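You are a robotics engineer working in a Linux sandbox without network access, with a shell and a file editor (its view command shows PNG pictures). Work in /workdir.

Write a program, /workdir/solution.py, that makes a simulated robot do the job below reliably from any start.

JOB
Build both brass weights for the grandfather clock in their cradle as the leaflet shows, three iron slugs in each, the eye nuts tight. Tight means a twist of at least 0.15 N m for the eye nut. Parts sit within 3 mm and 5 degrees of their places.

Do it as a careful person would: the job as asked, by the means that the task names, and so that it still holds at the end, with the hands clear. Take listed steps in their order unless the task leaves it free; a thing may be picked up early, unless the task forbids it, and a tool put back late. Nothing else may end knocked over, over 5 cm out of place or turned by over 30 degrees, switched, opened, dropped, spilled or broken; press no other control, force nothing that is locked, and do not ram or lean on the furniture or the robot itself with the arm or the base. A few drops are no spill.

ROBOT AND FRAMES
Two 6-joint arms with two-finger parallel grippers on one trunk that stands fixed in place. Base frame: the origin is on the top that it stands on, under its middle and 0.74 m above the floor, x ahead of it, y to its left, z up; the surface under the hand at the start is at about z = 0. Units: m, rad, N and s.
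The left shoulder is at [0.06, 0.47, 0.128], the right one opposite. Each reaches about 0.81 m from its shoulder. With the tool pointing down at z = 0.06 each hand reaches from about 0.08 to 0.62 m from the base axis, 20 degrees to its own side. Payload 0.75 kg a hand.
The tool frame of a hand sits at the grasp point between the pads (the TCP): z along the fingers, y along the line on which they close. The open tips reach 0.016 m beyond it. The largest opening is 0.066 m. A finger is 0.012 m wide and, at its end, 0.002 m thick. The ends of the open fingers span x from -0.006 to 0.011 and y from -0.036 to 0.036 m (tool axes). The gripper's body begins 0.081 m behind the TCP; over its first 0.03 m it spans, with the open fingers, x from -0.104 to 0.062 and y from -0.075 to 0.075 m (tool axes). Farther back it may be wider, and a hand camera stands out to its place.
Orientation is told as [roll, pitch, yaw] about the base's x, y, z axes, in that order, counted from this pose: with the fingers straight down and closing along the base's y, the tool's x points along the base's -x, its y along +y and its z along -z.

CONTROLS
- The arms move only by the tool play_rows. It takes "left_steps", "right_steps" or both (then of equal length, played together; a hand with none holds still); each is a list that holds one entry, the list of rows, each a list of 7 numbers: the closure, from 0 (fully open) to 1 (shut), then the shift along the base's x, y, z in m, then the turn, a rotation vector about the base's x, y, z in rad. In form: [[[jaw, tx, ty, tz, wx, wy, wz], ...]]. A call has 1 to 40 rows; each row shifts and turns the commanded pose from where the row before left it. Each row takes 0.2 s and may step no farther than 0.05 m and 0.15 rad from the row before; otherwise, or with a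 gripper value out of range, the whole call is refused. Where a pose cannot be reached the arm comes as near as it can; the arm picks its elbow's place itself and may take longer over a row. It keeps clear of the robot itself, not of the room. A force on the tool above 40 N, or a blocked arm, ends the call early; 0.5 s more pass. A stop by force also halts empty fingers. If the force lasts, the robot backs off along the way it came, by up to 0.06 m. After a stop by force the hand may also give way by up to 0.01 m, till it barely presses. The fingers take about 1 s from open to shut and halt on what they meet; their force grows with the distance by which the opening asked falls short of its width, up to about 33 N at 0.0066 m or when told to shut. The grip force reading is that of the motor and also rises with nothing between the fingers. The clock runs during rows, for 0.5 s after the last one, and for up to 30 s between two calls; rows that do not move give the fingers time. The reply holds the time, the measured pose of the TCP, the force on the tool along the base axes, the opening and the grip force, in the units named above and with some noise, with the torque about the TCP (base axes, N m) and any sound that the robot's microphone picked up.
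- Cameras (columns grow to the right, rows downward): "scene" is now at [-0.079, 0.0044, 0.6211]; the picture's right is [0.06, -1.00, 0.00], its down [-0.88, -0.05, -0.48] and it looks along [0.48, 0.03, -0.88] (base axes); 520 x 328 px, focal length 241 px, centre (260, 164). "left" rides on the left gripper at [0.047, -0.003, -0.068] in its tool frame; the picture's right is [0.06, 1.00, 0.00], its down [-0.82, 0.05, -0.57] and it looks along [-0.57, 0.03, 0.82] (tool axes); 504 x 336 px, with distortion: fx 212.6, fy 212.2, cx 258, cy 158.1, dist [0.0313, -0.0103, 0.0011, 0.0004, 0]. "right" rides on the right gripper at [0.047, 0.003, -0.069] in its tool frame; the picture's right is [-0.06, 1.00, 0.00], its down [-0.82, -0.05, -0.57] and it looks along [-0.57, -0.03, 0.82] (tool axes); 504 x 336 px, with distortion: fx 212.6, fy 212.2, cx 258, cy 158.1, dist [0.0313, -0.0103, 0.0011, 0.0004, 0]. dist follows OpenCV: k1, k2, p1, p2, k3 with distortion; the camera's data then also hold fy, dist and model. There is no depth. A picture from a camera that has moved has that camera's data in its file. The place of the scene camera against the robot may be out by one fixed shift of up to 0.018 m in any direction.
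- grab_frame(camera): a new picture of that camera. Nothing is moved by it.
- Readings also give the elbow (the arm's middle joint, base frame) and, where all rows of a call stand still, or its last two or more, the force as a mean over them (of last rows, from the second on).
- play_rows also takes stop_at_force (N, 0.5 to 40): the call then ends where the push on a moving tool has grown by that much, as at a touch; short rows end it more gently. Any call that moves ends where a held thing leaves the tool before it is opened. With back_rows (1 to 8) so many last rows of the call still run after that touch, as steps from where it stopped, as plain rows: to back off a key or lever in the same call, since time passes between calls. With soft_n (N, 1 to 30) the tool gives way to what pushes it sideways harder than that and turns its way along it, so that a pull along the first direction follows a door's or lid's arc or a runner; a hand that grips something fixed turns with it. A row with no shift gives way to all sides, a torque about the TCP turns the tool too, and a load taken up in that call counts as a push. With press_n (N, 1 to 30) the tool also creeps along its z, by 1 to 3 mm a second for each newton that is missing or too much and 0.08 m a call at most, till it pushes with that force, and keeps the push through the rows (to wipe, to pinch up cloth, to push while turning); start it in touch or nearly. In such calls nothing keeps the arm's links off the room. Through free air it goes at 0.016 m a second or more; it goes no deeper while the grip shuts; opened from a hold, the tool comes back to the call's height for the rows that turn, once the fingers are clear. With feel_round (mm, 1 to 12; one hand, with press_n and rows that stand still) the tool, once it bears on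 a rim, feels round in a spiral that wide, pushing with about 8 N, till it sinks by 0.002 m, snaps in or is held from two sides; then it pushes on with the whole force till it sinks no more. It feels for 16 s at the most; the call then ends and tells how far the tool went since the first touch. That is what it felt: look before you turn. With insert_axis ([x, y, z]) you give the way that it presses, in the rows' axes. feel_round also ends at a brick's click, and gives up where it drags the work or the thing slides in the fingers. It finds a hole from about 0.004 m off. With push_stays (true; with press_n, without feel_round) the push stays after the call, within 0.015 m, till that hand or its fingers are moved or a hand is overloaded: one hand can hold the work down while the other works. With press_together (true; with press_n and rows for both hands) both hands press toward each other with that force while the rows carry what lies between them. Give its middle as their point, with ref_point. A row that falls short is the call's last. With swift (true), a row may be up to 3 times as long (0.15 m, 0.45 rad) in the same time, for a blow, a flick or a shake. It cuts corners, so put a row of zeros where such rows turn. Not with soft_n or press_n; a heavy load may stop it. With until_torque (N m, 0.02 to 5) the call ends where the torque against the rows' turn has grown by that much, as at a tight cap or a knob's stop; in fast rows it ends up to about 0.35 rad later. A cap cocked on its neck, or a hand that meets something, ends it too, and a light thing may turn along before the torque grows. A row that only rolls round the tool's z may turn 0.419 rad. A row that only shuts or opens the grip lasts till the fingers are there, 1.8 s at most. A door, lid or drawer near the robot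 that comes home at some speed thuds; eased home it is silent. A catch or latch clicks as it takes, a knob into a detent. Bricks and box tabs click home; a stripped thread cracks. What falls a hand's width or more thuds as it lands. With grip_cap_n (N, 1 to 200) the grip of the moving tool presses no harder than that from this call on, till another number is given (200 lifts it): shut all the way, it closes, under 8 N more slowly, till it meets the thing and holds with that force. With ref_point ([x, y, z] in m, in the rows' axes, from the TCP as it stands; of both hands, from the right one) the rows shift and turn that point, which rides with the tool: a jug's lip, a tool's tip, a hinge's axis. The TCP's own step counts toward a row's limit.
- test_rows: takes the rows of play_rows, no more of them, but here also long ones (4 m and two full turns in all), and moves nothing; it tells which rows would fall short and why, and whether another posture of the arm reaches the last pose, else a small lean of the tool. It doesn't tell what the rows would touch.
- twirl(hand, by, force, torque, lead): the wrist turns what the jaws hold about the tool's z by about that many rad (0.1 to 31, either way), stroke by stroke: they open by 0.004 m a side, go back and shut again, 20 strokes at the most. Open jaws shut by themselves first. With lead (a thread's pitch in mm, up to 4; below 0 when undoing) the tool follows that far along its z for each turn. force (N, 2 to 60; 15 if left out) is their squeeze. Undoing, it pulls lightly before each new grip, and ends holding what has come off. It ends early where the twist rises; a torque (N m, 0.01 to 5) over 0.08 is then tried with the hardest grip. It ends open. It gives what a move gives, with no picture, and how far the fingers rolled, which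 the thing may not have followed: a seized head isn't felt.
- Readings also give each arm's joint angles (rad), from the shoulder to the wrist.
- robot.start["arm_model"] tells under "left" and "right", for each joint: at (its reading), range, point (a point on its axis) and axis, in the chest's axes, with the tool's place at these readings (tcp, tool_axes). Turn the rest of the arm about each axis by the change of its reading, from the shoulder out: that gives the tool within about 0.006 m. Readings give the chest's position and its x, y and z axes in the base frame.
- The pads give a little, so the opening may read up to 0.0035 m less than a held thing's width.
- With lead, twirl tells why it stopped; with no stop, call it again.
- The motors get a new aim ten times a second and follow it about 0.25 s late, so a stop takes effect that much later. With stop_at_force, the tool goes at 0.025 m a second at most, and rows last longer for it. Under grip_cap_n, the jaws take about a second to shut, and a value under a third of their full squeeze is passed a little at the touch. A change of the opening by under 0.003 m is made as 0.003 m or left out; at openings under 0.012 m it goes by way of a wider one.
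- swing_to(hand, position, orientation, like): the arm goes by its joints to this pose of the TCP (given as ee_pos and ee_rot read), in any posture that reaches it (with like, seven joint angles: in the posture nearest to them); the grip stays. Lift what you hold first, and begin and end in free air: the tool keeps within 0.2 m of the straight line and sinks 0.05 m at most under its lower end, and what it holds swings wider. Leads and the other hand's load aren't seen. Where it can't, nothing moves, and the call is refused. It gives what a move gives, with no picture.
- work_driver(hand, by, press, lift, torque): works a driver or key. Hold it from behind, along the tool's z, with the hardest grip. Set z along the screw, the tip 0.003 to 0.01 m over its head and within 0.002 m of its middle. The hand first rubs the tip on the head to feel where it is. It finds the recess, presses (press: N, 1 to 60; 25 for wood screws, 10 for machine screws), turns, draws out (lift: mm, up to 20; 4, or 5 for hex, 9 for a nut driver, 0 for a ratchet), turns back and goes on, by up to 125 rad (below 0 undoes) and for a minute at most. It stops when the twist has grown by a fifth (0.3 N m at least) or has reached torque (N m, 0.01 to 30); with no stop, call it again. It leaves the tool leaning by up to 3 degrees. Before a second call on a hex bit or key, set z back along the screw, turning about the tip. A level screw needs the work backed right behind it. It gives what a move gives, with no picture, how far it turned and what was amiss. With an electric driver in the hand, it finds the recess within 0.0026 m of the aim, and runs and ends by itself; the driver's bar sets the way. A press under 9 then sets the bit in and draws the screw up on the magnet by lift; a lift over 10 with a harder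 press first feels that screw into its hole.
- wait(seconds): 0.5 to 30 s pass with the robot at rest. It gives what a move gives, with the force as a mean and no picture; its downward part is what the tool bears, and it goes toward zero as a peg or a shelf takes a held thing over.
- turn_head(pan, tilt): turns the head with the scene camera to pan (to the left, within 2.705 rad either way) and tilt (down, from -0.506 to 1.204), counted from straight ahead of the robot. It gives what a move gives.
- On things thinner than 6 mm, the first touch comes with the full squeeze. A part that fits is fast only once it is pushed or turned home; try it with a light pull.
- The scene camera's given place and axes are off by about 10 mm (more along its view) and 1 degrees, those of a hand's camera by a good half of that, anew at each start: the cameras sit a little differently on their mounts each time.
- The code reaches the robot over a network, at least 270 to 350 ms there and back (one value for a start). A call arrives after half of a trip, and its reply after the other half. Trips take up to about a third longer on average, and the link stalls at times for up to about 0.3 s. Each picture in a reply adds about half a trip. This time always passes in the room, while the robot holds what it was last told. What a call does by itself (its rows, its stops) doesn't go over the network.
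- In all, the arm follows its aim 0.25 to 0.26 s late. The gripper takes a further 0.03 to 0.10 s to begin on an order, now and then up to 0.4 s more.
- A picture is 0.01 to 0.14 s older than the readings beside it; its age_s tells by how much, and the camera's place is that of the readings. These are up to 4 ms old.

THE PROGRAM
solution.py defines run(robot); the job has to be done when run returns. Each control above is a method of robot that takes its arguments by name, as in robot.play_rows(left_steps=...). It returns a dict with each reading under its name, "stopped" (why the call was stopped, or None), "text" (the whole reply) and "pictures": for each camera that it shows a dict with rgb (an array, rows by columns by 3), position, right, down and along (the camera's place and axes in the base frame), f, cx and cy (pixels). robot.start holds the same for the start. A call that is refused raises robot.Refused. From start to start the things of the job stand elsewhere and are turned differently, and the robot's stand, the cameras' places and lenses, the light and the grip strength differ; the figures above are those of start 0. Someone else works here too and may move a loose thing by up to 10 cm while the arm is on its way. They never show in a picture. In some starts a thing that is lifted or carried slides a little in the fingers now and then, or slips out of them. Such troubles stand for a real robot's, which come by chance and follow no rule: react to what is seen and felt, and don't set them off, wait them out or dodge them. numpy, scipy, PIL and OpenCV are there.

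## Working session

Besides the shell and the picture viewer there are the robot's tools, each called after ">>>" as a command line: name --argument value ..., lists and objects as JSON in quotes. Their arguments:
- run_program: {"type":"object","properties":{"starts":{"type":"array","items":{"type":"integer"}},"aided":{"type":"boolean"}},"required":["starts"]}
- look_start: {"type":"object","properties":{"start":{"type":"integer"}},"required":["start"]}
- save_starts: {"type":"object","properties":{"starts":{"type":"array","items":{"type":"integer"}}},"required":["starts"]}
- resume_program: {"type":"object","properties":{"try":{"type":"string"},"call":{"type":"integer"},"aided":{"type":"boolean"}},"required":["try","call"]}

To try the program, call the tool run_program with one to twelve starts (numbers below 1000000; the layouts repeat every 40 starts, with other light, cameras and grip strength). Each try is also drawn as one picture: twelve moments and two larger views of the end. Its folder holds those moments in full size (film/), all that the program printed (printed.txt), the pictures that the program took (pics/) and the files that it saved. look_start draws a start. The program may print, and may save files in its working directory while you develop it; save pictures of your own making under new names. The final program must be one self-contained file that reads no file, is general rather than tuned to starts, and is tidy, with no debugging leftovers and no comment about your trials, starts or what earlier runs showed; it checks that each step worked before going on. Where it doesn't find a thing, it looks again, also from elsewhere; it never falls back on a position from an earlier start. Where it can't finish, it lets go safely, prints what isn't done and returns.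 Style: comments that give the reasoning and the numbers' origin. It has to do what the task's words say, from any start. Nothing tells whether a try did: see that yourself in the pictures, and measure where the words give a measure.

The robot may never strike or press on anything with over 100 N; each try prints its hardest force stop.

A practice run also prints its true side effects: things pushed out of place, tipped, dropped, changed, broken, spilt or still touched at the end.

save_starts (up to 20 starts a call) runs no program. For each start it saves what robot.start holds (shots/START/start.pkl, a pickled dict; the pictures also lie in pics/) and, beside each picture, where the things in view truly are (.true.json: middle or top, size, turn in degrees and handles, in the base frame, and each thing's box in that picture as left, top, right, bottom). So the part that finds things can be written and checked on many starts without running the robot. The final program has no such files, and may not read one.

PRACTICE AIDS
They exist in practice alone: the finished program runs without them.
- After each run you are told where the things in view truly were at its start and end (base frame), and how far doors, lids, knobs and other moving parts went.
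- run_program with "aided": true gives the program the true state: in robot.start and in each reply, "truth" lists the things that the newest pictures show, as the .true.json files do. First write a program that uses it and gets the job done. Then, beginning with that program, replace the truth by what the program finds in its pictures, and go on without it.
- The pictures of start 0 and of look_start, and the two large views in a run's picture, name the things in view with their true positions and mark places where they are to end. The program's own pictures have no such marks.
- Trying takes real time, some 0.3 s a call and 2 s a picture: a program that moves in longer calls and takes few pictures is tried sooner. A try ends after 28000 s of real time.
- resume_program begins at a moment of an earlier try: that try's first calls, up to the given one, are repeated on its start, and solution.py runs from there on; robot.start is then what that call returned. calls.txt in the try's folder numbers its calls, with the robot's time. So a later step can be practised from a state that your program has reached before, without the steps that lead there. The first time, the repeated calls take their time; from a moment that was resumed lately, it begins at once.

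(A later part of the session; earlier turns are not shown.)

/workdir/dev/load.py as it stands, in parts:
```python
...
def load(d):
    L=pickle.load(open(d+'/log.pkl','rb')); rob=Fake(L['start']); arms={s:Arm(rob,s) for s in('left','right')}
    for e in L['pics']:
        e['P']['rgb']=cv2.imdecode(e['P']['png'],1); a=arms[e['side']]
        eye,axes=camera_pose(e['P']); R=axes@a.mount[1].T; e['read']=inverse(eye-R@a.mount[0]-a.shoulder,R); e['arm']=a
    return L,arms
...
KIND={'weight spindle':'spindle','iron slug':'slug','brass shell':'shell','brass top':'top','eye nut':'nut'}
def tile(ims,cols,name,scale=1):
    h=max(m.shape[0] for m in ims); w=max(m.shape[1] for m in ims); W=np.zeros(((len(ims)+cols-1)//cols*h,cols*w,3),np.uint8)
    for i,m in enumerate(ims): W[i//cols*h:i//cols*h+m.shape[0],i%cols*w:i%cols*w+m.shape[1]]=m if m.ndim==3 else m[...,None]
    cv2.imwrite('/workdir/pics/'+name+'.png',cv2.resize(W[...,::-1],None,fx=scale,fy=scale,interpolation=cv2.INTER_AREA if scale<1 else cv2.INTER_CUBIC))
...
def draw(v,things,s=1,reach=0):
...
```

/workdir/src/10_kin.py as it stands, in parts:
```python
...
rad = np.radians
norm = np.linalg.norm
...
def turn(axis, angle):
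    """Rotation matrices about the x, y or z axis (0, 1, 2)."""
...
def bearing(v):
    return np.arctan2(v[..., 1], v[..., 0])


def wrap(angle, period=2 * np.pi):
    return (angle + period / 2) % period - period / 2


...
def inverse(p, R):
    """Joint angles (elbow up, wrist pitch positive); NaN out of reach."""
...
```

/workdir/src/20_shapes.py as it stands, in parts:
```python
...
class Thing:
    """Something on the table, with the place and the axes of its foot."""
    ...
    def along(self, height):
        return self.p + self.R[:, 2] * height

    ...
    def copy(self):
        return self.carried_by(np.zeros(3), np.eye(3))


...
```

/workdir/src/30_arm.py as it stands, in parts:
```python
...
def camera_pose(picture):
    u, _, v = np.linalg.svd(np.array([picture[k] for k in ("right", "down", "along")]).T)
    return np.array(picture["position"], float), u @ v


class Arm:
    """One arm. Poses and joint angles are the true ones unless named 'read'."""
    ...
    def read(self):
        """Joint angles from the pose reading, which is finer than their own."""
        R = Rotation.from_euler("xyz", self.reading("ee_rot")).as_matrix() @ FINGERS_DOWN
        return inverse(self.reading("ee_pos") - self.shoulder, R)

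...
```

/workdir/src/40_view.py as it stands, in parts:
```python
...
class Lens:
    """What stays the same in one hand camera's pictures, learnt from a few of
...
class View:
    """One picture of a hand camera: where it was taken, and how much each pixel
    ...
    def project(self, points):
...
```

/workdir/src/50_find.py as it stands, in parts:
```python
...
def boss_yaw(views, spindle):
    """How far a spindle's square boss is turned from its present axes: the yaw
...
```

>>> run_program --starts '[81,90,83,87]' --aided true

```text
start 81: the program ran to its end; ended at 810 s after 400 calls; force stops 0; side effects: none; picture: runs/027_start81/film.png
truly, at the start (base frame, m): weight spindle middle [0.113, 0.282, 0.087], turned -173.0 degrees; iron slug middle [0.26, 0.359, 0.021], turned 173.0 degrees; iron slug middle [0.548, 0.296, 0.021], turned 95.0 degrees; iron slug middle [0.293, 0.22, 0.021], turned 61.0 degrees; brass shell middle [0.131, -0.276, 0.069], turned 102.0 degrees; brass top middle [0.217, -0.16, 0.008], turned 166.0 degrees; weight spindle middle [0.451, -0.149, 0.087], turned -50.0 degrees; iron slug middle [0.249, 0.068, 0.021], turned 176.0 degrees; iron slug middle [0.196, 0.169, 0.021], turned 31.0 degrees; iron slug middle [0.439, 0.031, 0.021], turned 26.0 degrees; brass shell middle [0.528, -0.335, 0.069], turned 134.0 degrees; brass top middle [0.237, -0.377, 0.008], turned 104.0 degrees; eye nut middle [0.364, -0.284, 0.006], turned 112.0 degrees; eye nut middle [0.129, -0.177, 0.006], turned 19.0 degrees; parts board middle [0.44, 0.21, 0.009], turned -90.0 degrees; leaflet middle [0.619, -0.057, 0.133], turned -90.0 degrees
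truly, at the end (base frame, m): weight spindle middle [0.33, -0.01, 0.097], turned 0.0 degrees; iron slug middle [0.331, -0.01, 0.096], turned -17.0 degrees; iron slug middle [0.548, 0.296, 0.021], turned 95.0 degrees; iron slug middle [0.329, -0.13, 0.054], turned -177.0 degrees; brass shell middle [0.131, -0.276, 0.069], turned 102.0 degrees; brass top middle [0.217, -0.16, 0.008], turned 166.0 degrees; weight spindle middle [0.33, -0.13, 0.097], turned 0.0 degrees; iron slug middle [0.33, -0.131, 0.096], turned 138.0 degrees; iron slug middle [0.331, -0.011, 0.054], turned -1.0 degrees; iron slug middle [0.439, 0.031, 0.021], turned 26.0 degrees; brass shell middle [0.528, -0.335, 0.069], turned 134.0 degrees; brass top middle [0.237, -0.377, 0.008], turned 104.0 degrees; eye nut middle [0.364, -0.284, 0.006], turned 112.0 degrees; eye nut middle [0.129, -0.177, 0.006], turned 19.0 degrees; parts board middle [0.44, 0.21, 0.009], turned -90.0 degrees
Trying again, as the slug stuck 151 mm above its place.
Trying again, as the slug stuck 99 mm above its place.
Trying again, as the slug stuck 107 mm above its place.
Trying again, as a slug is not where it was.
Trying again, as a slug is not where it was.
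Trying again, as a slug is not where it was.
Trying again, as a slug is not where it was.
Giving up, as a slug is not where it was.
Weight 1: not done: slug, shell, top, nut.
Weight 2: not done: slug, shell, top, nut.
clock 809.5 calls 400 cpu 34

start 90: the program ran to its end; ended at 498 s after 220 calls; force stops 0; side effects: none; picture: runs/027_start90/film.png
truly, at the start (base frame, m): weight spindle middle [0.572, 0.21, 0.087], turned -130.0 degrees; iron slug middle [0.332, 0.19, 0.021], turned -43.0 degrees; iron slug middle [0.207, 0.136, 0.021], turned -157.0 degrees; iron slug middle [0.028, 0.2, 0.021], turned 26.0 degrees; brass shell middle [0.418, -0.116, 0.069], turned 126.0 degrees; brass top middle [0.266, -0.284, 0.008], turned 137.0 degrees; weight spindle middle [0.446, 0.035, 0.087], turned 160.0 degrees; iron slug middle [0.294, 0.395, 0.021], turned 34.0 degrees; iron slug middle [0.151, 0.001, 0.021], turned 47.0 degrees; iron slug middle [0.15, 0.298, 0.021], turned -158.0 degrees; brass shell middle [0.451, -0.442, 0.069], turned -38.0 degrees; brass top middle [0.118, -0.219, 0.008], turned 39.0 degrees; eye nut middle [0.223, -0.199, 0.006], turned -94.0 degrees; eye nut middle [0.267, -0.135, 0.006], turned 157.0 degrees; parts board middle [0.44, 0.21, 0.009], turned -90.0 degrees; leaflet middle [0.612, -0.175, 0.133], turned -92.0 degrees
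truly, at the end (base frame, m): weight spindle middle [0.33, -0.01, 0.097], turned -178.0 degrees; iron slug middle [0.332, 0.19, 0.021], turned -43.0 degrees; iron slug middle [0.175, -0.146, 0.021], turned -97.0 degrees; iron slug middle [0.028, 0.2, 0.021], turned 26.0 degrees; brass shell middle [0.418, -0.116, 0.069], turned 126.0 degrees; brass top middle [0.266, -0.284, 0.008], turned 137.0 degrees; weight spindle middle [0.33, -0.13, 0.097], turned 91.0 degrees; iron slug middle [0.294, 0.395, 0.021], turned 34.0 degrees; iron slug middle [0.151, 0.001, 0.021], turned 47.0 degrees; iron slug middle [0.15, 0.298, 0.021], turned -158.0 degrees; brass shell middle [0.451, -0.442, 0.069], turned -38.0 degrees; brass top middle [0.118, -0.219, 0.008], turned 39.0 degrees; eye nut middle [0.223, -0.199, 0.006], turned -94.0 degrees; eye nut middle [0.267, -0.135, 0.006], turned 157.0 degrees; parts board middle [0.44, 0.21, 0.009], turned -90.0 degrees
Trying again, as the spindle stuck 13 mm above its place.
Trying again, as the slug in the hand cannot be made out.
Trying again, as the slug in the hand cannot be made out.
Trying again, as the slug in the hand cannot be made out.
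Trying again, as the slug in the hand cannot be made out.
Giving up, as the slug in the hand cannot be made out.
Weight 1: not done: slug, slug, slug, shell, top, nut.
Weight 2: not done: slug, slug, slug, shell, top, nut.
clock 497.4 calls 220 cpu 30

start 83: the program ran to its end; ended at 622 s after 275 calls; force stops 0; side effects: none; picture: runs/027_start83/film.png
truly, at the start (base frame, m): weight spindle middle [0.309, 0.103, 0.087], turned 8.0 degrees; iron slug middle [-0.122, 0.244, 0.021], turned 85.0 degrees; iron slug middle [0.126, 0.226, 0.021], turned -82.0 degrees; iron slug middle [0.13, 0.329, 0.021], turned -17.0 degrees; brass shell middle [-0.066, -0.146, 0.069], turned 156.0 degrees; brass top middle [0.101, -0.26, 0.008], turned -44.0 degrees; weight spindle middle [0.43, 0.322, 0.087], turned 160.0 degrees; iron slug middle [0.32, 0.47, 0.021], turned -6.0 degrees; iron slug middle [0.309, -0.015, 0.021], turned -49.0 degrees; iron slug middle [0.049, 0.12, 0.021], turned -5.0 degrees; brass shell middle [0.09, -0.068, 0.069], turned -178.0 degrees; brass top middle [0.264, -0.139, 0.008], turned 33.0 degrees; eye nut middle [0.012, -0.201, 0.006], turned 77.0 degrees; eye nut middle [0.191, -0.335, 0.006], turned -76.0 degrees; parts board middle [0.29, 0.31, 0.009], turned -90.0 degrees; leaflet middle [0.47, -0.068, 0.133], turned -87.0 degrees
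truly, at the end (base frame, m): weight spindle middle [0.172, -0.142, 0.087], turned 131.0 degrees; iron slug middle [-0.122, 0.244, 0.021], turned 85.0 degrees; iron slug middle [0.126, 0.226, 0.021], turned -82.0 degrees; iron slug middle [0.13, 0.329, 0.021], turned -17.0 degrees; brass shell middle [-0.066, -0.146, 0.069], turned 156.0 degrees; brass top middle [0.101, -0.26, 0.008], turned -44.0 degrees; weight spindle middle [0.18, 0.09, 0.097], turned 87.0 degrees; iron slug middle [0.32, 0.47, 0.021], turned -6.0 degrees; iron slug middle [0.309, -0.015, 0.021], turned -49.0 degrees; iron slug middle [0.049, 0.12, 0.021], turned -5.0 degrees; brass shell middle [0.09, -0.068, 0.069], turned -178.0 degrees; brass top middle [0.264, -0.139, 0.008], turned 33.0 degrees; eye nut middle [0.012, -0.201, 0.006], turned 77.0 degrees; eye nut middle [0.191, -0.335, 0.006], turned -76.0 degrees; parts board middle [0.29, 0.31, 0.009], turned -90.0 degrees
Trying again, as the spindle stuck 11 mm above its place.
Trying again, as the spindle stuck 11 mm above its place.
Trying again, as the spindle stuck 11 mm above its place.
Trying again, as the fingers met something on their way to a spindle.
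Trying again, as the spindle stuck 15 mm above its place.
Trying again, as the spindle stuck 15 mm above its place.
Trying again, as the spindle stuck 15 mm above its place.
Giving up, as the spindle stuck 15 mm above its place.
Weight 1: not done: spindle, slug, slug, slug, shell, top, nut.
Weight 2: not done: slug, slug, slug, shell, top, nut.
clock 622.1 calls 275 cpu 30

start 87: the program ran to its end; ended at 647 s after 309 calls; force stops 3, the hardest at 40 N; side effects: none; picture: runs/027_start87/film.png
truly, at the start (base frame, m): weight spindle middle [0.487, 0.02, 0.087], turned 122.0 degrees; iron slug middle [0.239, -0.073, 0.021], turned 6.0 degrees; iron slug middle [0.165, 0.202, 0.021], turned 125.0 degrees; iron slug middle [0.23, -0.166, 0.021], turned -45.0 degrees; brass shell middle [0.518, -0.286, 0.069], turned 163.0 degrees; brass top middle [0.305, -0.265, 0.008], turned 101.0 degrees; weight spindle middle [0.488, -0.157, 0.087], turned 82.0 degrees; iron slug middle [0.378, 0.135, 0.021], turned -93.0 degrees; iron slug middle [0.25, 0.155, 0.021], turned -49.0 degrees; iron slug middle [0.27, 0.269, 0.021], turned 54.0 degrees; brass shell middle [0.403, -0.46, 0.069], turned 52.0 degrees; brass top middle [0.12, -0.23, 0.008], turned 51.0 degrees; eye nut middle [0.086, -0.333, 0.006], turned 30.0 degrees; eye nut middle [0.31, -0.427, 0.006], turned -14.0 degrees; parts board middle [0.49, 0.16, 0.009], turned -90.0 degrees; leaflet middle [0.679, -0.12, 0.133], turned -90.0 degrees
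truly, at the end (base frame, m): weight spindle middle [0.38, -0.06, 0.097], turned 90.0 degrees; iron slug middle [0.381, -0.059, 0.054], turned 28.0 degrees; iron slug middle [0.165, 0.202, 0.021], turned 125.0 degrees; iron slug middle [0.381, -0.18, 0.054], turned -33.0 degrees; brass shell middle [0.518, -0.286, 0.069], turned 163.0 degrees; brass top middle [0.305, -0.265, 0.008], turned 101.0 degrees; weight spindle middle [0.38, -0.18, 0.097], turned 88.0 degrees; iron slug middle [0.245, -0.108, 0.021], turned -55.0 degrees; iron slug middle [0.25, 0.155, 0.021], turned -49.0 degrees; iron slug middle [0.27, 0.269, 0.021], turned 54.0 degrees; brass shell middle [0.403, -0.46, 0.069], turned 52.0 degrees; brass top middle [0.12, -0.23, 0.008], turned 51.0 degrees; eye nut middle [0.086, -0.333, 0.006], turned 30.0 degrees; eye nut middle [0.31, -0.427, 0.006], turned -14.0 degrees
Trying again, as the spindle stuck 15 mm above its place.
Trying again, as the right arm was stopped: stopped in row 11 (right hand): the held thing left the tool; the commanded pose is now the measured one.
Trying again, as the right arm was stopped: stopped in row 4 (right hand): the force on the tool passed its limit at 40 N (the readings are from after the stop); the commanded pose is now the measured one.
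Trying again, as the right arm was stopped: stopped in row 5 (right hand): the force on the tool passed its limit at 40 N (the readings are from after the stop); the commanded pose is now the measured one.
Trying again, as the right arm was stopped: stopped in row 6 (right hand): the force on the tool passed its limit at 40 N (the readings are from after the stop); the commanded pose is now the measured one.
Trying again, as the slug has slid too far in the fingers.
Giving up, as the slug has slid too far in the fingers.
Weight 1: not done: slug, slug, shell, top, nut.
Weight 2: not done: slug, slug, shell, top, nut.
clock 646.5 calls 309 cpu 33
```

```bash
cd /workdir; grep -v CHECKP runs/027_start81/diag.txt | cut -c1-420 | head -75
```

```text
54 118 SURVEY 14 missing [] cradle [328.8, -71.1, 0.0] cpu 23
54 118    errs [('spindle', [-1.2, -1.4, 0.5]), ('top', [-2.7, -1.0, -0.5]), ('top', [-1.8, -0.8, -0.5]), ('shell', [-1.8, -0.5, -0.0]), ('shell', [-2.4, -1.6, 0.0]), ('spindle', [-0.8, -0.8, 0.5]), ('nut', [-4.0, -2.7, 0.6]), ('nut', [0.3, 0.9, 0.6]), ('slug', [-1.3, -1.3, -0.0]), ('slug', [-1.7, -0.3, -0.0]), ('slug', [0.2, -0.8, -0.0]), ('slug', [-0.9, -0.6, -0.0]), ('slug', [0.3, -1.3, -0.0]), ('slug', [-1.5, -1.
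54 118 PICK right spindle[449.8, -150.4, 0.0] 
56 143    locate spindle [449.3, -149.6, 0.0] sup 154 0.95 pics [24] err [-1.7, -0.6, 0.5] tilt 0.0/0 yaw -13.2/-50.0
67 163    lower right left -1.1 err [0.2, -0.4, -1.1] calls 7 82.1:0.4,-0.3/-1 63.7:-0.8,0.7/1 45.2:-1.5,1.9/2 25.9:-1.3,1.7/3 6.0:-1.0,0.5/3 2.3:-0.9,0.7/2 -1.1:0.2,-0.4/1
69 167 PUT_ON right 0
69 167 FIND_BOSS right 0
77 188    measure spindle [328.2, -130.9, 170.8] sup 365 0.93 pics [26, 27, 28, 29] err [-2.0, -0.9, -0.7] tilt 0.9/0 yaw 90.0/53.0
77 188    in hand moved [1.3, -1.1, -1.2] [-0.6 -0.3  0.3] refs []
77 188    boss err [-2.0, -0.9, -0.7] tilt 0.9/0 yaw 138.0/53.0
84 212    measure spindle [331.3, -129.3, 123.6] sup 178 0.85 pics [30, 31, 32] err [-1.5, -1.3, 0.1] tilt 1.4/1 yaw 89.8/5.0
84 212    in hand moved [-0.5, -1.5, 0.5] [-0.8 -0.3  1. ] refs [[-0.1, 0.1, -0.1]]
95 228    lower right left -0.1 err [-0.4, 0.2, -0.1] calls 9 17.9:-1.2,-0.9/-0 14.8:-0.8,0.1/-1 12.8:0.0,-0.3/-0 11.2:-0.4,0.5/1 10.4:-0.2,1.1/2 10.1:0.2,2.2/5 5.0:-1.1,1.0/2 2.5:-1.3,1.1/2 -0.1:-0.4,0.2/2
95 228    release spindle finger tilt 39 open 0.005 q [ 1.18  0.18  1.94 -0.84  0.92  1.63]
100 234    in_place spindle [328.2, -129.6, 9.3] sup 156 0.93 pics [33, 34] err [-2.1, -0.1, -0.2] tilt 0.4/0 yaw 90.3/0.0
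100 234 PICK left spindle[112.2, 281.2, 0.0] 
103 243    locate spindle [110.8, 281.1, 0.0] sup 141 0.94 pics [35] err [-2.2, -0.9, 0.5] tilt 0.0/0 yaw 5.2/-173.0
116 270    lower left left -0.7 err [0.1, 0.1, -0.7] calls 8 85.7:-0.2,0.7/-0 66.2:0.7,-0.5/0 46.1:-0.1,0.7/-0 26.1:0.3,0.2/-0 5.5:-0.3,0.6/-1 3.7:-0.2,0.7/-0 1.0:0.0,0.7/-0 -0.7:0.1,0.1/-1
118 273 PUT_ON left 1
118 273 FIND_BOSS left 1
126 296    measure spindle [328.7, -10.7, 170.9] sup 391 0.98 pics [37, 38, 39, 40] err [-0.8, -0.6, 0.4] tilt 0.3/0 yaw 109.0/-69.0
126 296    in hand moved [0.3, 0.8, -1.0] [1.2 0.2 0.2] refs []
126 296    boss err [-0.8, -0.6, 0.4] tilt 0.3/0 yaw -162.5/-69.0
133 320    measure spindle [329.8, -11.1, 126.5] sup 226 0.97 pics [41, 42, 43] err [-1.5, -0.1, -0.0] tilt 0.2/0 yaw -90.2/3.0
133 320    in hand moved [0.4, -0.0, -0.0] [-0.   0.1  0.1] refs [[-0.2, -0.2, -0.1]]
147 339    lower left left -0.5 err [0.6, 1.1, -0.5] calls 9 19.5:-0.9,-0.5/2 17.0:-0.9,0.4/1 11.4:-1.2,0.8/-2 9.9:-0.3,0.1/-1 8.7:0.1,-0.2/1 7.6:0.3,-0.1/2 4.2:0.5,0.2/2 2.3:0.6,0.0/3 -0.5:0.6,1.1/3
147 339    release spindle finger tilt 52 open 0.005 q [-1.35  0.71  1.17  0.94  1.39 -1.82]
152 344    in_place spindle [328.9, -11.1, 9.9] sup 127 0.88 pics [44, 45] err [-1.5, -0.7, 0.4] tilt 0.3/0 yaw -89.9/1.0
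152 344 PICK left slug[194.5, 167.6, -0.0] 
155 355    locate slug [193.9, 168.0, 0.0] sup 66 0.89 pics [46] err [-2.1, -1.0, 0.0] tilt 0.0/0 yaw -7.5/31.0
157 359    locate slug [193.1, 168.0, 0.0] sup 42 0.66 pics [47] err [-2.9, -1.0, 0.0] tilt 0.0/0 yaw -7.5/31.0
161 365    lower left left 0.0 err [-0.8, 1.9, 0.0] calls 3 16.2:-0.6,0.0/-0 4.3:-0.7,1.4/-0 0.0:-0.8,1.9/-2
163 369 PUT_ON left 1
167 378    measure slug [339.1, -8.3, 223.7] sup 112 0.68 pics [48, 49] err [-1.3, -0.2, 0.6] tilt 3.8/4 yaw -39.7/-1.0
167 378    in hand moved [-0.5, -0.0, 1.3] [ 0.1  0.1 -0.4] refs [[0.0, 0.0, 0.1], [0.6, -0.5, -0.1]]
184 403    lower left left 0.2 err [-0.5, 0.6, 0.2] calls 13 151.5:0.6,0.6/-4 151.2:0.6,0.6/-2 147.2:0.6,-0.2/-4 140.5:0.1,0.1/-8 127.1:-0.3,0.6/-1 108.6:-0.9,0.5/-0 90.2:-0.7,-0.1/1 69.3:0.2,-0.1/0 50.8:-0.4,0.7/2 30.3:-0.7,0.2/1 10.2:-0.6,0.6/1 4.3:-0.6,0.2/1 0.2:-0.5,0.6/-0
184 403    release slug finger tilt 51 open 0.0475 q [-1.35  0.73  1.26  0.95  1.28 -1.87]
188 407    in_place slug [329.4, -11.8, 32.6] sup 36 0.86 pics [50, 51] err [-0.6, -0.9, -0.4] tilt 0.5/0 yaw -40.2/-1.0
188 407 PICK left slug[293.3, 218.7, 0.0] 
191 418    locate slug [292.2, 219.5, 0.0] sup 65 0.92 pics [52] err [-0.8, -0.5, -0.0] tilt 0.0/0 yaw 37.6/61.0
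194 429    locate slug [293.8, 219.5, 0.0] sup 59 0.89 pics [53] err [0.8, -0.5, -0.0] tilt 0.0/0 yaw 37.6/61.0
199 436    lower left left -1.1 err [-0.1, 0.4, -1.1] calls 4 14.6:0.1,-0.1/-1 4.4:-1.0,0.2/-1 1.3:0.5,0.1/-2 -1.1:-0.1,0.4/-2
201 440 PUT_ON left 0
206 457    measure slug [336.3, -131.0, 221.2] sup 89 0.55 pics [54, 55] err [-1.8, -0.3, 0.2] tilt 3.2/3 yaw 160.3/-176.0
206 457    in hand moved [-1.8, 0.6, 0.1] [-0.7  0.   0.5] refs [[-0.0, -0.0, 0.0], [-0.6, -0.2, -0.0]]
216 471    lower left left 150.5 err [1.2, 3.0, 159.6] calls 7 151.0:-0.0,1.1/0 149.2:1.1,1.0/1 149.3:1.3,1.4/3 147.3:0.9,1.2/4 148.3:1.8,2.2/7 150.5:1.4,2.6/12
216 471 TROUBLE the slug stuck 151 mm above its place
216 471 RECOVER
217 472 PUT_ON left 0
222 482    measure slug [334.3, -130.7, 220.9] sup 81 0.54 pics [56, 57] err [-1.5, -0.5, 0.9] tilt 2.2/2 yaw 160.0/-177.0
222 482    in hand moved [-0.0, -0.2, 0.2] [ 0.1  0.3 -0.3] refs [[0.0, -0.0, 0.0], [-0.8, 0.1, -0.0]]
235 500    lower left left 98.6 err [-1.2, 2.3, 104.2] calls 8 150.6:-0.0,-0.1/1 149.5:-0.0,0.1/3 147.0:0.1,-0.2/3 145.2:-0.3,-0.2/3 122.5:-0.7,0.7/1 109.2:-0.6,1.4/7 98.6:-1.7,0.9/17
235 500 TROUBLE the slug stuck 99 mm above its place
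235 500 RECOVER
236 502 PUT_ON left 0
241 511    measure slug [333.3, -130.4, 220.2] sup 103 0.64 pics [58, 59] err [-1.7, -0.1, 0.1] tilt 2.9/3 yaw 159.7/-177.0
241 511    in hand moved [0.6, 0.2, -0.2] [ 0.1 -0.5 -0.1] refs [[-0.0, -0.1, -0.0], [-1.1, -0.0, -0.1]]
255 534    lower left left 0.2 err [0.0, 0.8, 0.2] calls 12 152.4:0.1,-0.8/-4 147.8:0.3,-0.3/-6 141.9:0.3,-0.6/-9 119.9:0.6,-0.4/-11 97.3:1.1,2.4/-14 91.6:2.0,0.3/1 71.6:1.7,0.7/0 52.4:0.8,0.7/1 31.9:0.3,0.4/0 12.5:0.1,0.6/1 2.3:0.2,0.8/-1 0.2:0.0,0.8/-0
255 534    release slug finger tilt 51 open 0.0475 q [-1.32  0.79  1.15  0.97  0.74 -1.39]
259 538    in_place slug [327.4, -131.3, 32.6] sup 37 0.85 pics [60, 61] err [-1.7, -1.4, -0.4] tilt 0.3/0 yaw 159.9/-177.0
259 538 PICK left slug[259.1, 358.4, 0.0] 
262 549    locate slug [258.7, 359.2, 0.0] sup 66 0.89 pics [62] err [-1.3, 0.2, -0.0] tilt 0.0/0 yaw 0.1/173.0
264 552    locate slug [258.3, 359.0, 0.0] sup 50 0.60 pics [63] err [-1.7, 0.0, -0.0] tilt 0.0/0 yaw 0.1/173.0
269 559    lower left left -2.0 err [-0.9, -0.9, -2.0] calls 4 16.7:-0.7,0.2/0 4.1:-0.7,-0.9/0 0.9:-0.9,-1.1/-1 -2.0:-0.9,-0.9/-2
271 563 PUT_ON left 1
275 574    measure slug [330.1, -8.9, 215.1] sup 54 0.44 pics [64, 65] err [-1.6, -0.6, 1.1] tilt 1.9/1 yaw -150.0/23.0
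275 574    in hand moved [-0.2, 0.2, -1.3] [-0.3  2.6  0.6] refs [[-0.1, 0.0, 0.1], [0.3, 0.9, -0.1]]
289 593    lower left left 107.3 err [-0.9, 2.1, 107.9] calls 9 115.8:0.3,0.3/2 113.3:0.5,0.4/2 112.6:0.4,0.4/4 111.7:1.8,1.6/5 110.0:0.9,0.9/6 108.3:0.7,0.7/7 107.4:-0.1,1.0/8 107.3:-0.0,0.7/11
289 593 TROUBLE the slug stuck 107 mm above its place
289 593 RECOVER
290 594 PUT_ON left 1
295 608    measure slug [326.5, -16.2, 216.9] sup 88 0.56 pics [66, 67] err [-1.0, -0.8, 0.9] tilt 3.9/5 yaw 170.0/-17.0
295 608    in hand moved [0.3, 0.5, 0.1] [-0.1 -2.1  0.2] refs [[-0.0, 0.0, 0.1], [0.9, 1.0, 0.0]]
314 635    lower left left 0.8 err [0.6, -0.0, 0.8] calls 14 115.6:0.8,-0.1/2 109.5:1.4,-0.4/-2 105.7:1.2,0.2/-3 102.8:0.3,0.3/-4 82.8:-0.2,0.5/-4 68.8:-0.8,-0.1/2 51.3:-0.3,0.4/5 31.1:-0.8,0.3/4 8.3:-0.4,-0.3/2 4.9:-0.5,0.2/2 1.8:-0.4,0.0/2 0.9:0.3,0.4/3 0.8:0.6,0.1/4
314 635    release slug finger tilt 33 open 0.0479 q [-0.91  0.46  1.44 -0.54  0.91  1.1 ]
```

```bash
cd /workdir; grep -v CHECKP runs/027_start81/diag.txt | cut -c1-200 | tail -22; echo; grep -v "CHECKP\|RECOV\|errs" runs/027_start83/diag.txt | cut -c1-260 | head -48
```

```text
365 719    locate slug [547.1, 295.2, 0.0] sup 29 0.36 pics [77] err [-0.9, -0.8, -0.0] tilt 0.0/0 yaw 10.7/95.0
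365 719 TROUBLE a slug is not where it was
365 719 RECOVER
366 721 SEARCH
372 735 PICK left slug[546.6, 295.5, 0.0] 
374 739    locate slug [547.3, 296.1, 0.0] sup 50 0.75 pics [81] err [-0.7, 0.1, 0.0] tilt 0.0/0 yaw -72.2/95.0
376 748    locate slug [548.1, 294.6, 0.0] sup 26 0.36 pics [82] err [0.1, -1.4, 0.0] tilt 0.0/0 yaw -72.2/95.0
376 748 TROUBLE a slug is not where it was
376 748 RECOVER
377 749 SEARCH
383 763 PICK left slug[547.9, 295.8, -0.0] 
385 767    locate slug [547.6, 296.2, -0.0] sup 40 0.59 pics [86] err [-0.4, 0.2, 0.0] tilt 0.0/0 yaw -5.0/95.0
387 776    locate slug [548.6, 297.0, -0.0] sup 7 0.13 pics [87] err [0.6, 1.0, 0.0] tilt 0.0/0 yaw -5.0/95.0
387 776 TROUBLE a slug is not where it was
387 776 RECOVER
388 778 SEARCH
394 795 PICK left slug[546.6, 294.8, -0.0] 
396 799    locate slug [548.8, 295.3, -0.0] sup 36 0.57 pics [91] err [0.8, -0.7, 0.0] tilt 0.0/0 yaw -51.4/95.0
398 803    locate slug [548.0, 294.5, -0.0] sup 23 0.34 pics [92] err [-0.0, -1.5, 0.0] tilt 0.0/0 yaw -51.4/95.0
398 803 TROUBLE a slug is not where it was
398 803 RECOVER
400 809 RECOVER

54 120 SURVEY 14 missing [] cradle [182.6, 29.7, -0.0] cpu 23
54 120 PICK left spindle[432.6, 322.3, 0.0] 
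56 145    locate spindle [434.3, 321.9, 0.0] sup 165 0.90 pics [24] err [4.3, -0.1, 0.5] tilt 0.0/0 yaw -36.4/160.0
68 168    lower left left -1.3 err [-0.4, -0.3, -1.3] calls 8 85.8:0.3,-1.1/0 65.5:-0.7,-0.5/-0 45.2:-0.7,-0.8/-0 26.1:-1.1,-1.1/0 5.9:-0.1,-1.7/0 1.0:-1.5,-0.6/-2 0.7:-1.1,-0.7/-1 -1.3:-0.4,-0.3/-2
70 172 PUT_ON left 1
70 172 FIND_BOSS left 1
78 198    measure spindle [181.5, 88.0, 171.1] sup 347 0.93 pics [26, 27, 28, 29] err [1.5, 2.9, -1.5] tilt 3.2/0 yaw 171.3/6.0
78 198    in hand moved [2.1, 0.1, -2.2] [-0.2 -3.3 -1.2] refs []
78 198    boss err [1.5, 2.9, -1.5] tilt 3.2/0 yaw -167.8/6.0
85 221    measure spindle [180.9, 87.3, 125.1] sup 154 0.79 pics [30, 31, 32] err [2.9, -1.4, 0.4] tilt 4.0/3 yaw -90.0/84.0
85 221    in hand moved [-3.5, -0.8, 1.2] [-0.   4.3 -0. ] refs [[-0.1, -0.2, -0.1]]
95 237    lower left left 10.9 err [0.4, -0.5, 10.8] calls 9 16.3:0.4,0.5/-2 13.6:0.5,0.1/-2 11.3:-0.1,-0.3/-2 10.8:-0.1,-0.5/0 10.9:-0.0,-0.9/3 10.9:-0.1,-0.9/5 10.9:-0.0,-1.1/8 10.9:0.1,-1.2/10
95 237 TROUBLE the spindle stuck 11 mm above its place
96 239 PUT_ON left 1
103 258    measure spindle [184.7, 90.6, 125.0] sup 225 0.93 pics [33, 34, 35] err [2.9, -0.2, 0.5] tilt 0.7/1 yaw -90.2/85.0
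103 258    in hand moved [-0.4, 0.8, -0.5] [-0.4 -0.3  0.5] refs [[-0.1, -0.1, -0.1]]
114 274    lower left left 11.2 err [0.2, 0.5, 11.0] calls 9 18.8:-0.3,0.2/1 16.0:0.2,-0.3/0 13.9:0.1,-0.2/1 12.0:-0.1,0.0/1 11.3:0.2,0.3/3 11.2:0.3,0.3/6 11.2:0.4,0.1/8 11.2:0.4,-0.0/11
114 274 TROUBLE the spindle stuck 11 mm above its place
115 277 PUT_ON left 1
122 294    measure spindle [183.2, 88.8, 123.4] sup 232 0.94 pics [36, 37, 38] err [2.9, -0.1, -0.1] tilt 0.2/1 yaw -89.7/86.0
122 294    in hand moved [0.1, 0.1, -0.4] [-0.  -0.1 -0.3] refs [[-0.0, -0.1, 0.0]]
134 313    lower left left 11.0 err [0.3, 0.7, 5.0] calls 9 20.5:-0.7,-3.7/2 16.8:-0.6,-1.1/1 15.1:-0.7,-0.4/2 12.4:-0.4,0.1/2 11.9:-0.2,0.1/4 11.1:0.4,0.2/6 11.1:0.6,0.1/8 11.0:0.7,0.0/10
134 313 TROUBLE the spindle stuck 11 mm above its place
135 315 PUT_ON left 1
142 329    measure spindle [183.3, 88.4, 123.8] sup 275 0.95 pics [39, 40, 41] err [2.2, 0.5, 0.3] tilt 0.1/0 yaw -90.0/88.0
142 329    in hand moved [0.8, 0.1, -0.0] [-0.   0.3  0.1] refs [[-0.1, -0.0, 0.1]]
151 344    lower left left 0.2 err [-0.2, 0.3, 0.2] calls 8 17.0:0.3,-0.3/-1 13.8:-0.2,0.4/-2 12.1:0.3,0.4/-1 11.0:-0.0,0.6/0 7.0:-0.0,0.2/-1 4.1:-0.3,-0.0/-1 1.7:-0.6,-0.0/-1 0.2:-0.2,0.3/-0
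151 344    release spindle finger tilt 41 open 0.0052 q [-1.6   0.28  1.81  0.74  1.29 -2.04]
156 350    in_place spindle [182.3, 89.5, 10.1] sup 144 0.91 pics [42, 43] err [2.5, -0.1, 0.6] tilt 0.2/0 yaw -89.9/87.0
156 350 PICK right spindle[311.8, 102.7, 0.0] 
159 362    locate spindle [311.4, 103.6, 0.0] sup 147 0.94 pics [44] err [2.4, 0.6, 0.5] tilt 0.0/0 yaw 3.2/8.0
167 374    lower right left 54.3 err [-1.8, -1.9, 56.5] calls 4 86.3:-0.2,0.2/3 72.4:0.4,-1.2/9 54.3:-1.3,-1.2/11
167 374 TROUBLE the fingers met something on their way to a spindle
168 376 SEARCH
175 402 PICK right spindle[312.2, 102.9, 0.0] 
178 416    locate spindle [311.4, 103.3, 0.0] sup 160 0.96 pics [49] err [2.4, 0.3, 0.5] tilt 0.0/0 yaw -24.8/8.0
190 435    lower right left -1.4 err [-0.6, 0.4, -1.4] calls 8 86.9:-0.8,1.1/3 64.9:-0.3,1.3/1 46.3:-0.4,0.8/2 27.6:-0.2,-0.7/3 7.7:0.5,-0.6/3 4.3:-1.5,0.3/4 1.6:-1.3,1.1/3 -1.4:-0.6,0.4/3
192 439 PUT_ON right 0
192 439 FIND_BOSS right 0
200 460    measure spindle [182.0, -27.1, 172.4] sup 335 0.93 pics [51, 52, 53, 54] err [5.0, -2.2, -0.3] tilt 3.3/0 yaw 0.4/33.0
200 460    in hand moved [-1.5, -3.5, -2.3] [-2.3 -1.9  1.5] refs []
200 460    boss err [5.0, -2.2, -0.3] tilt 3.3/0 yaw 72.3/33.0
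207 483    measure spindle [184.4, -30.1, 129.7] sup 238 0.88 pics [55, 56, 57] err [-0.2, -0.2, 0.8] tilt 5.5/4 yaw 179.7/141.0
207 483    in hand moved [-4.7, 3.9, 2.0] [ 1.8  4.3 -1.5] refs [[0.2, 0.1, 0.1]]
218 500    lower right left 14.5 err [0.7, -1.0, 14.4] calls 8 19.7:1.4,1.6/2 18.4:1.6,1.9/3 14.4:0.8,0.4/1 14.3:1.1,0.2/4 14.4:1.1,0.1/6 14.5:1.1,-0.2/9 14.5:1.1,-0.3/11
218 500 TROUBLE the spindle stuck 15 mm above its place
219 502 PUT_ON right 0
226 524    measure spindle [183.7, -30.6, 127.1] sup 298 0.90 pics [58, 59, 60] err [0.9, 2.7, 1.6] tilt 1.2/3 yaw 90.4/51.0
```

```bash
cd /workdir; grep -v "CHECKP\|RECOV\|errs" runs/027_start87/diag.txt | cut -c1-200 | tail -24; echo;  grep -v "CHECKP\|RECOV\|errs" runs/027_start90/diag.txt | cut -c1-200 | tail -16; grep -h "boss" runs/027_*/diag.txt
```

```text
255 545    in hand moved [1.3, 1.2, -0.1] [-0.5  0.3 -0.3] refs [[-0.0, -0.0, 0.1], [0.3, 0.4, -0.1]]
270 569    lower right left 0.5 err [0.3, -0.0, 0.5] calls 14 154.3:-0.8,-0.6/-2 152.2:-0.9,-0.7/-1 150.2:-0.0,0.7/-1 147.4:0.2,0.9/-1 144.1:-0.3,-0.6/-2 124.1:0.3,-0.1/-2 104.5:0.7,-1.2/-2 84.1:-0.0,
270 569    release slug finger tilt 51 open 0.0475 q [ 1.09  0.35  1.95 -1.08  1.07  2.13]
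274 573    in_place slug [381.1, -183.1, 32.7] sup 36 0.87 pics [70, 71] err [0.1, -3.0, -0.3] tilt 0.1/180 yaw -30.5/-33.0
274 573 PICK right slug[381.1, 131.1, 0.0] 
277 584    locate slug [380.7, 130.8, 0.0] sup 68 0.84 pics [72] err [2.7, -4.2, -0.0] tilt 0.0/0 yaw 22.3/-93.0
279 587    locate slug [379.9, 130.9, 0.0] sup 55 0.59 pics [73] err [1.9, -4.1, -0.0] tilt 0.0/0 yaw 22.3/-93.0
282 592    lower right left 0.4 err [0.8, -0.4, 0.4] calls 2 20.9:1.1,1.6/3 0.4:0.8,-0.4/-0
284 596 PUT_ON right 1
285 597 STOP stopped in row 4 (right hand): the force on the tool passed its limit at 40 N (the readings are from after the stop); the commanded pose is now the me
286 598 TROUBLE the right arm was stopped: stopped in row 4 (right hand): the force on the tool passed its limit at 40 N (the readings are from after the stop); the commanded pose is now the measured 
286 598 PUT_ON right 1
287 600 STOP stopped in row 5 (right hand): the force on the tool passed its limit at 40 N (the readings are from after the stop); the commanded pose is now the me
288 601 TROUBLE the right arm was stopped: stopped in row 5 (right hand): the force on the tool passed its limit at 40 N (the readings are from after the stop); the commanded pose is now the measured 
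288 601 PUT_ON right 1
289 603 STOP stopped in row 6 (right hand): the force on the tool passed its limit at 40 N (the readings are from after the stop); the commanded pose is now the me
290 604 TROUBLE the right arm was stopped: stopped in row 6 (right hand): the force on the tool passed its limit at 40 N (the readings are from after the stop); the commanded pose is now the measured 
290 604 PUT_ON right 1
294 614    measure slug [394.3, -61.0, 211.6] sup 107 0.70 pics [74, 75] err [1.3, -3.1, 0.7] tilt 17.6/18 yaw -22.2/-126.0
294 614    in hand moved [-1.0, 0.6, -4.1] [ -0.5 -16.7   0.7] refs [[-0.2, -0.0, 0.0], [0.4, 0.3, -0.2]]
294 614 TROUBLE the slug has slid too far in the fingers
296 620 SET_ASIDE right
306 638    lower right left 2.2 err [0.7, -0.9, 2.3] calls 9 31.6:-0.2,2.4/-0 12.2:0.6,0.1/0 3.3:0.5,0.2/-0 2.5:1.1,1.0/1 2.4:1.0,1.1/4 2.3:1.0,1.1/6 2.3:1.0,1.2/9 2.2:1.1,1.3/11
306 638    release slug finger tilt 15 open 0.0479 q [ 1.03  0.22  2.03  0.2   0.66 -0.7 ]

180 402    lower left left -0.5 err [-0.9, 1.6, -0.5] calls 4 14.5:-0.5,0.8/-1 5.6:-0.6,0.8/0 2.3:-0.5,1.1/-0 -0.5:-0.9,1.6/-1
182 406 PUT_ON left 1
186 416    measure slug [326.8, -14.1, 221.9] sup 34 0.22 pics [51, 52] err [1.5, 2.8, 0.9] tilt 3.2/4 yaw 60.5/-96.0
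186 416 TROUBLE the slug in the hand cannot be made out
187 418 PUT_ON left 1
192 430    measure slug [329.3, -17.5, 216.5] sup 14 0.10 pics [53, 54] err [1.9, 3.2, 0.5] tilt 2.5/4 yaw 70.9/-86.0
192 430 TROUBLE the slug in the hand cannot be made out
193 433 PUT_ON left 1
198 445    measure slug [330.1, -18.3, 215.7] sup 54 0.36 pics [55, 56] err [1.7, 3.4, 0.7] tilt 2.6/4 yaw 80.9/-76.0
198 445 TROUBLE the slug in the hand cannot be made out
199 448 PUT_ON left 1
204 460    measure slug [329.0, -18.2, 216.5] sup 16 0.11 pics [57, 58] err [1.7, 2.6, 0.5] tilt 2.8/4 yaw 81.1/-76.0
204 460 TROUBLE the slug in the hand cannot be made out
205 463 SET_ASIDE left
217 486    lower left left 1.4 err [-1.1, -0.3, 1.4] calls 10 69.9:-1.3,-3.4/2 49.6:-0.9,-1.4/1 28.0:-1.1,-0.1/-1 7.3:0.1,-0.7/-1 4.8:-0.5,-1.3/-1 1.5:-1.3,-0.0/-1 1.5:-1.3,-0.0/1 1.5:-1.1,-0.1/3 1.4:
217 486    release slug finger tilt 51 open 0.0476 q [-1.15  0.85  1.16 -1.04  0.96  1.68]
77 188    boss err [-2.0, -0.9, -0.7] tilt 0.9/0 yaw 138.0/53.0
126 296    boss err [-0.8, -0.6, 0.4] tilt 0.3/0 yaw -162.5/-69.0
78 198    boss err [1.5, 2.9, -1.5] tilt 3.2/0 yaw -167.8/6.0
200 460    boss err [5.0, -2.2, -0.3] tilt 3.3/0 yaw 72.3/33.0
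78 185    boss err [0.3, -3.0, 0.9] tilt 0.6/0 yaw 19.8/111.0
125 277    boss err [0.3, -3.3, 0.2] tilt 0.4/0 yaw 120.2/116.0
80 196    boss err [2.6, 2.5, -0.3] tilt 0.8/1 yaw 66.6/157.0
126 294    boss err [2.5, 2.9, 0.2] tilt 0.5/1 yaw 38.8/130.0
```

```bash
cd /workdir; cat >> dev/load.py <<'EOF'
def unpack(x):
    if not x: return None
    t=Thing(*x[:3]); t.yaw_known=x[3]; return t
def open_run(d,like=None):
    d=d if d.startswith('runs') else 'runs/'+d
    L=pickle.load(open(d+'/log.pkl','rb')); C=L['checks'][min(L['checks'])]; arms={}
    for side,c in zip(('left','right'),C['arms']):
        a=Arm.__new__(Arm); a.side=side; a.shoulder=np.array([.06,.47 if side=='left' else -.47,.128]); a.errors=c['errors']; a.mount=c['mount']; a.reply=c['reply']; a.held=None; a.jaw=0
        a.lens=Lens.__new__(Lens); a.lens.table=c['table']; a.lens.free=np.unpackbits(c['free'])[:336*504].reshape(336,504)>0; arms[side]=a
    arms['left'].other,arms['right'].other=arms['right'],arms['left']
    def view(n,screens=None):
        e=L['pics'][n]; P=dict(e['P']); P['rgb']=cv2.imdecode(P['png'],1); a=arms[e['side']]
        eye,axes=camera_pose(P); R=axes@a.mount[1].T; v=View(a,P,inverse(eye-R@a.mount[0]-a.shoulder,R)); v.number=n; v.truth=e['truth']
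        if screens is not None: v.screens=screens
        return v
    L['view']=view; L['views']=lambda pv:[view(*x) for x in pv]; L['arms']=arms
    return L
def true_of(views,t):
    c=[x for v in views for x in v.truth or [] if KIND.get(x['name'])==t.kind]
    return min(c[::-1],key=lambda x:norm(np.array(x['centre'])-t.middle)) if c else None
def crop(v,things,point,half,s,reach=0,img=None):
    m=draw(v,things,s,reach) if img is None else cv2.resize(img,None,fx=s,fy=s,interpolation=cv2.INTER_NEAREST)
    u=np.nan_to_num(v.project(point[None])[0]); c=((np.array([503,335])-u)*s).astype(int); h=np.array(np.broadcast_to(half,2))*s
    m=np.pad(m,((h[1]*2,)*2,(h[0]*2,)*2,(0,0))); c=np.clip(c,-h,np.array([504,336])*s+h)+2*h
    return m[c[1]-h[1]:c[1]+h[1],c[0]-h[0]:c[0]+h[0]]
EOF
cat > dev/ev_boss.py <<'EOF'
exec(open('dev/load.py').read())
ims=[]
for d in sys.argv[1:]:
    L=open_run(d)
    for e in L['events']:
        if e[0]=='boss':
            V=L['views'](e[1]); t=unpack(e[2]); x=true_of(V,t)
            y=boss_yaw(V,t); u=t.copy(); u.R=t.R@turn(2,y); print(d,round(np.degrees(wrap(bearing(u.R[:,0])-rad(x['yaw']),np.pi/2)),1),[int(np.degrees(wrap(bearing(t.p-v.eye)-rad(x['yaw']),np.pi/2))) for v in V],[round(norm(t.p-v.eye),2) for v in V])
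            u.R=t.R@turn(2,rad(x['yaw'])-bearing(t.R[:,0]))
            ims+=[crop(v,[u],t.along(.012),(30,22),4) for v in V]
tile(ims,6,'dbg')
EOF
OMP_NUM_THREADS=1 python dev/ev_boss.py runs/027_start*
```

```text
runs/027_start81 -29.0 [-44, 16, -14] [np.float64(0.18), np.float64(0.18), np.float64(0.18)]
runs/027_start81 -2.0 [-22, 17, -2] [np.float64(0.19), np.float64(0.19), np.float64(0.19)]
runs/027_start83 4.7 [15, -34, -4] [np.float64(0.19), np.float64(0.18), np.float64(0.18)]
runs/027_start83 -23.6 [5, -35, 35] [np.float64(0.17), np.float64(0.17), np.float64(0.21)]
runs/027_start87 -1.2 [-29, 0, 40] [np.float64(0.18), np.float64(0.17), np.float64(0.17)]
runs/027_start87 4.2 [-27, 11, 32] [np.float64(0.19), np.float64(0.19), np.float64(0.19)]
runs/027_start90 -1.9 [32, 2, -28] [np.float64(0.18), np.float64(0.17), np.float64(0.17)]
runs/027_start90 -2.7 [-40, 0, -20] [np.float64(0.19), np.float64(0.18), np.float64(0.19)]
```

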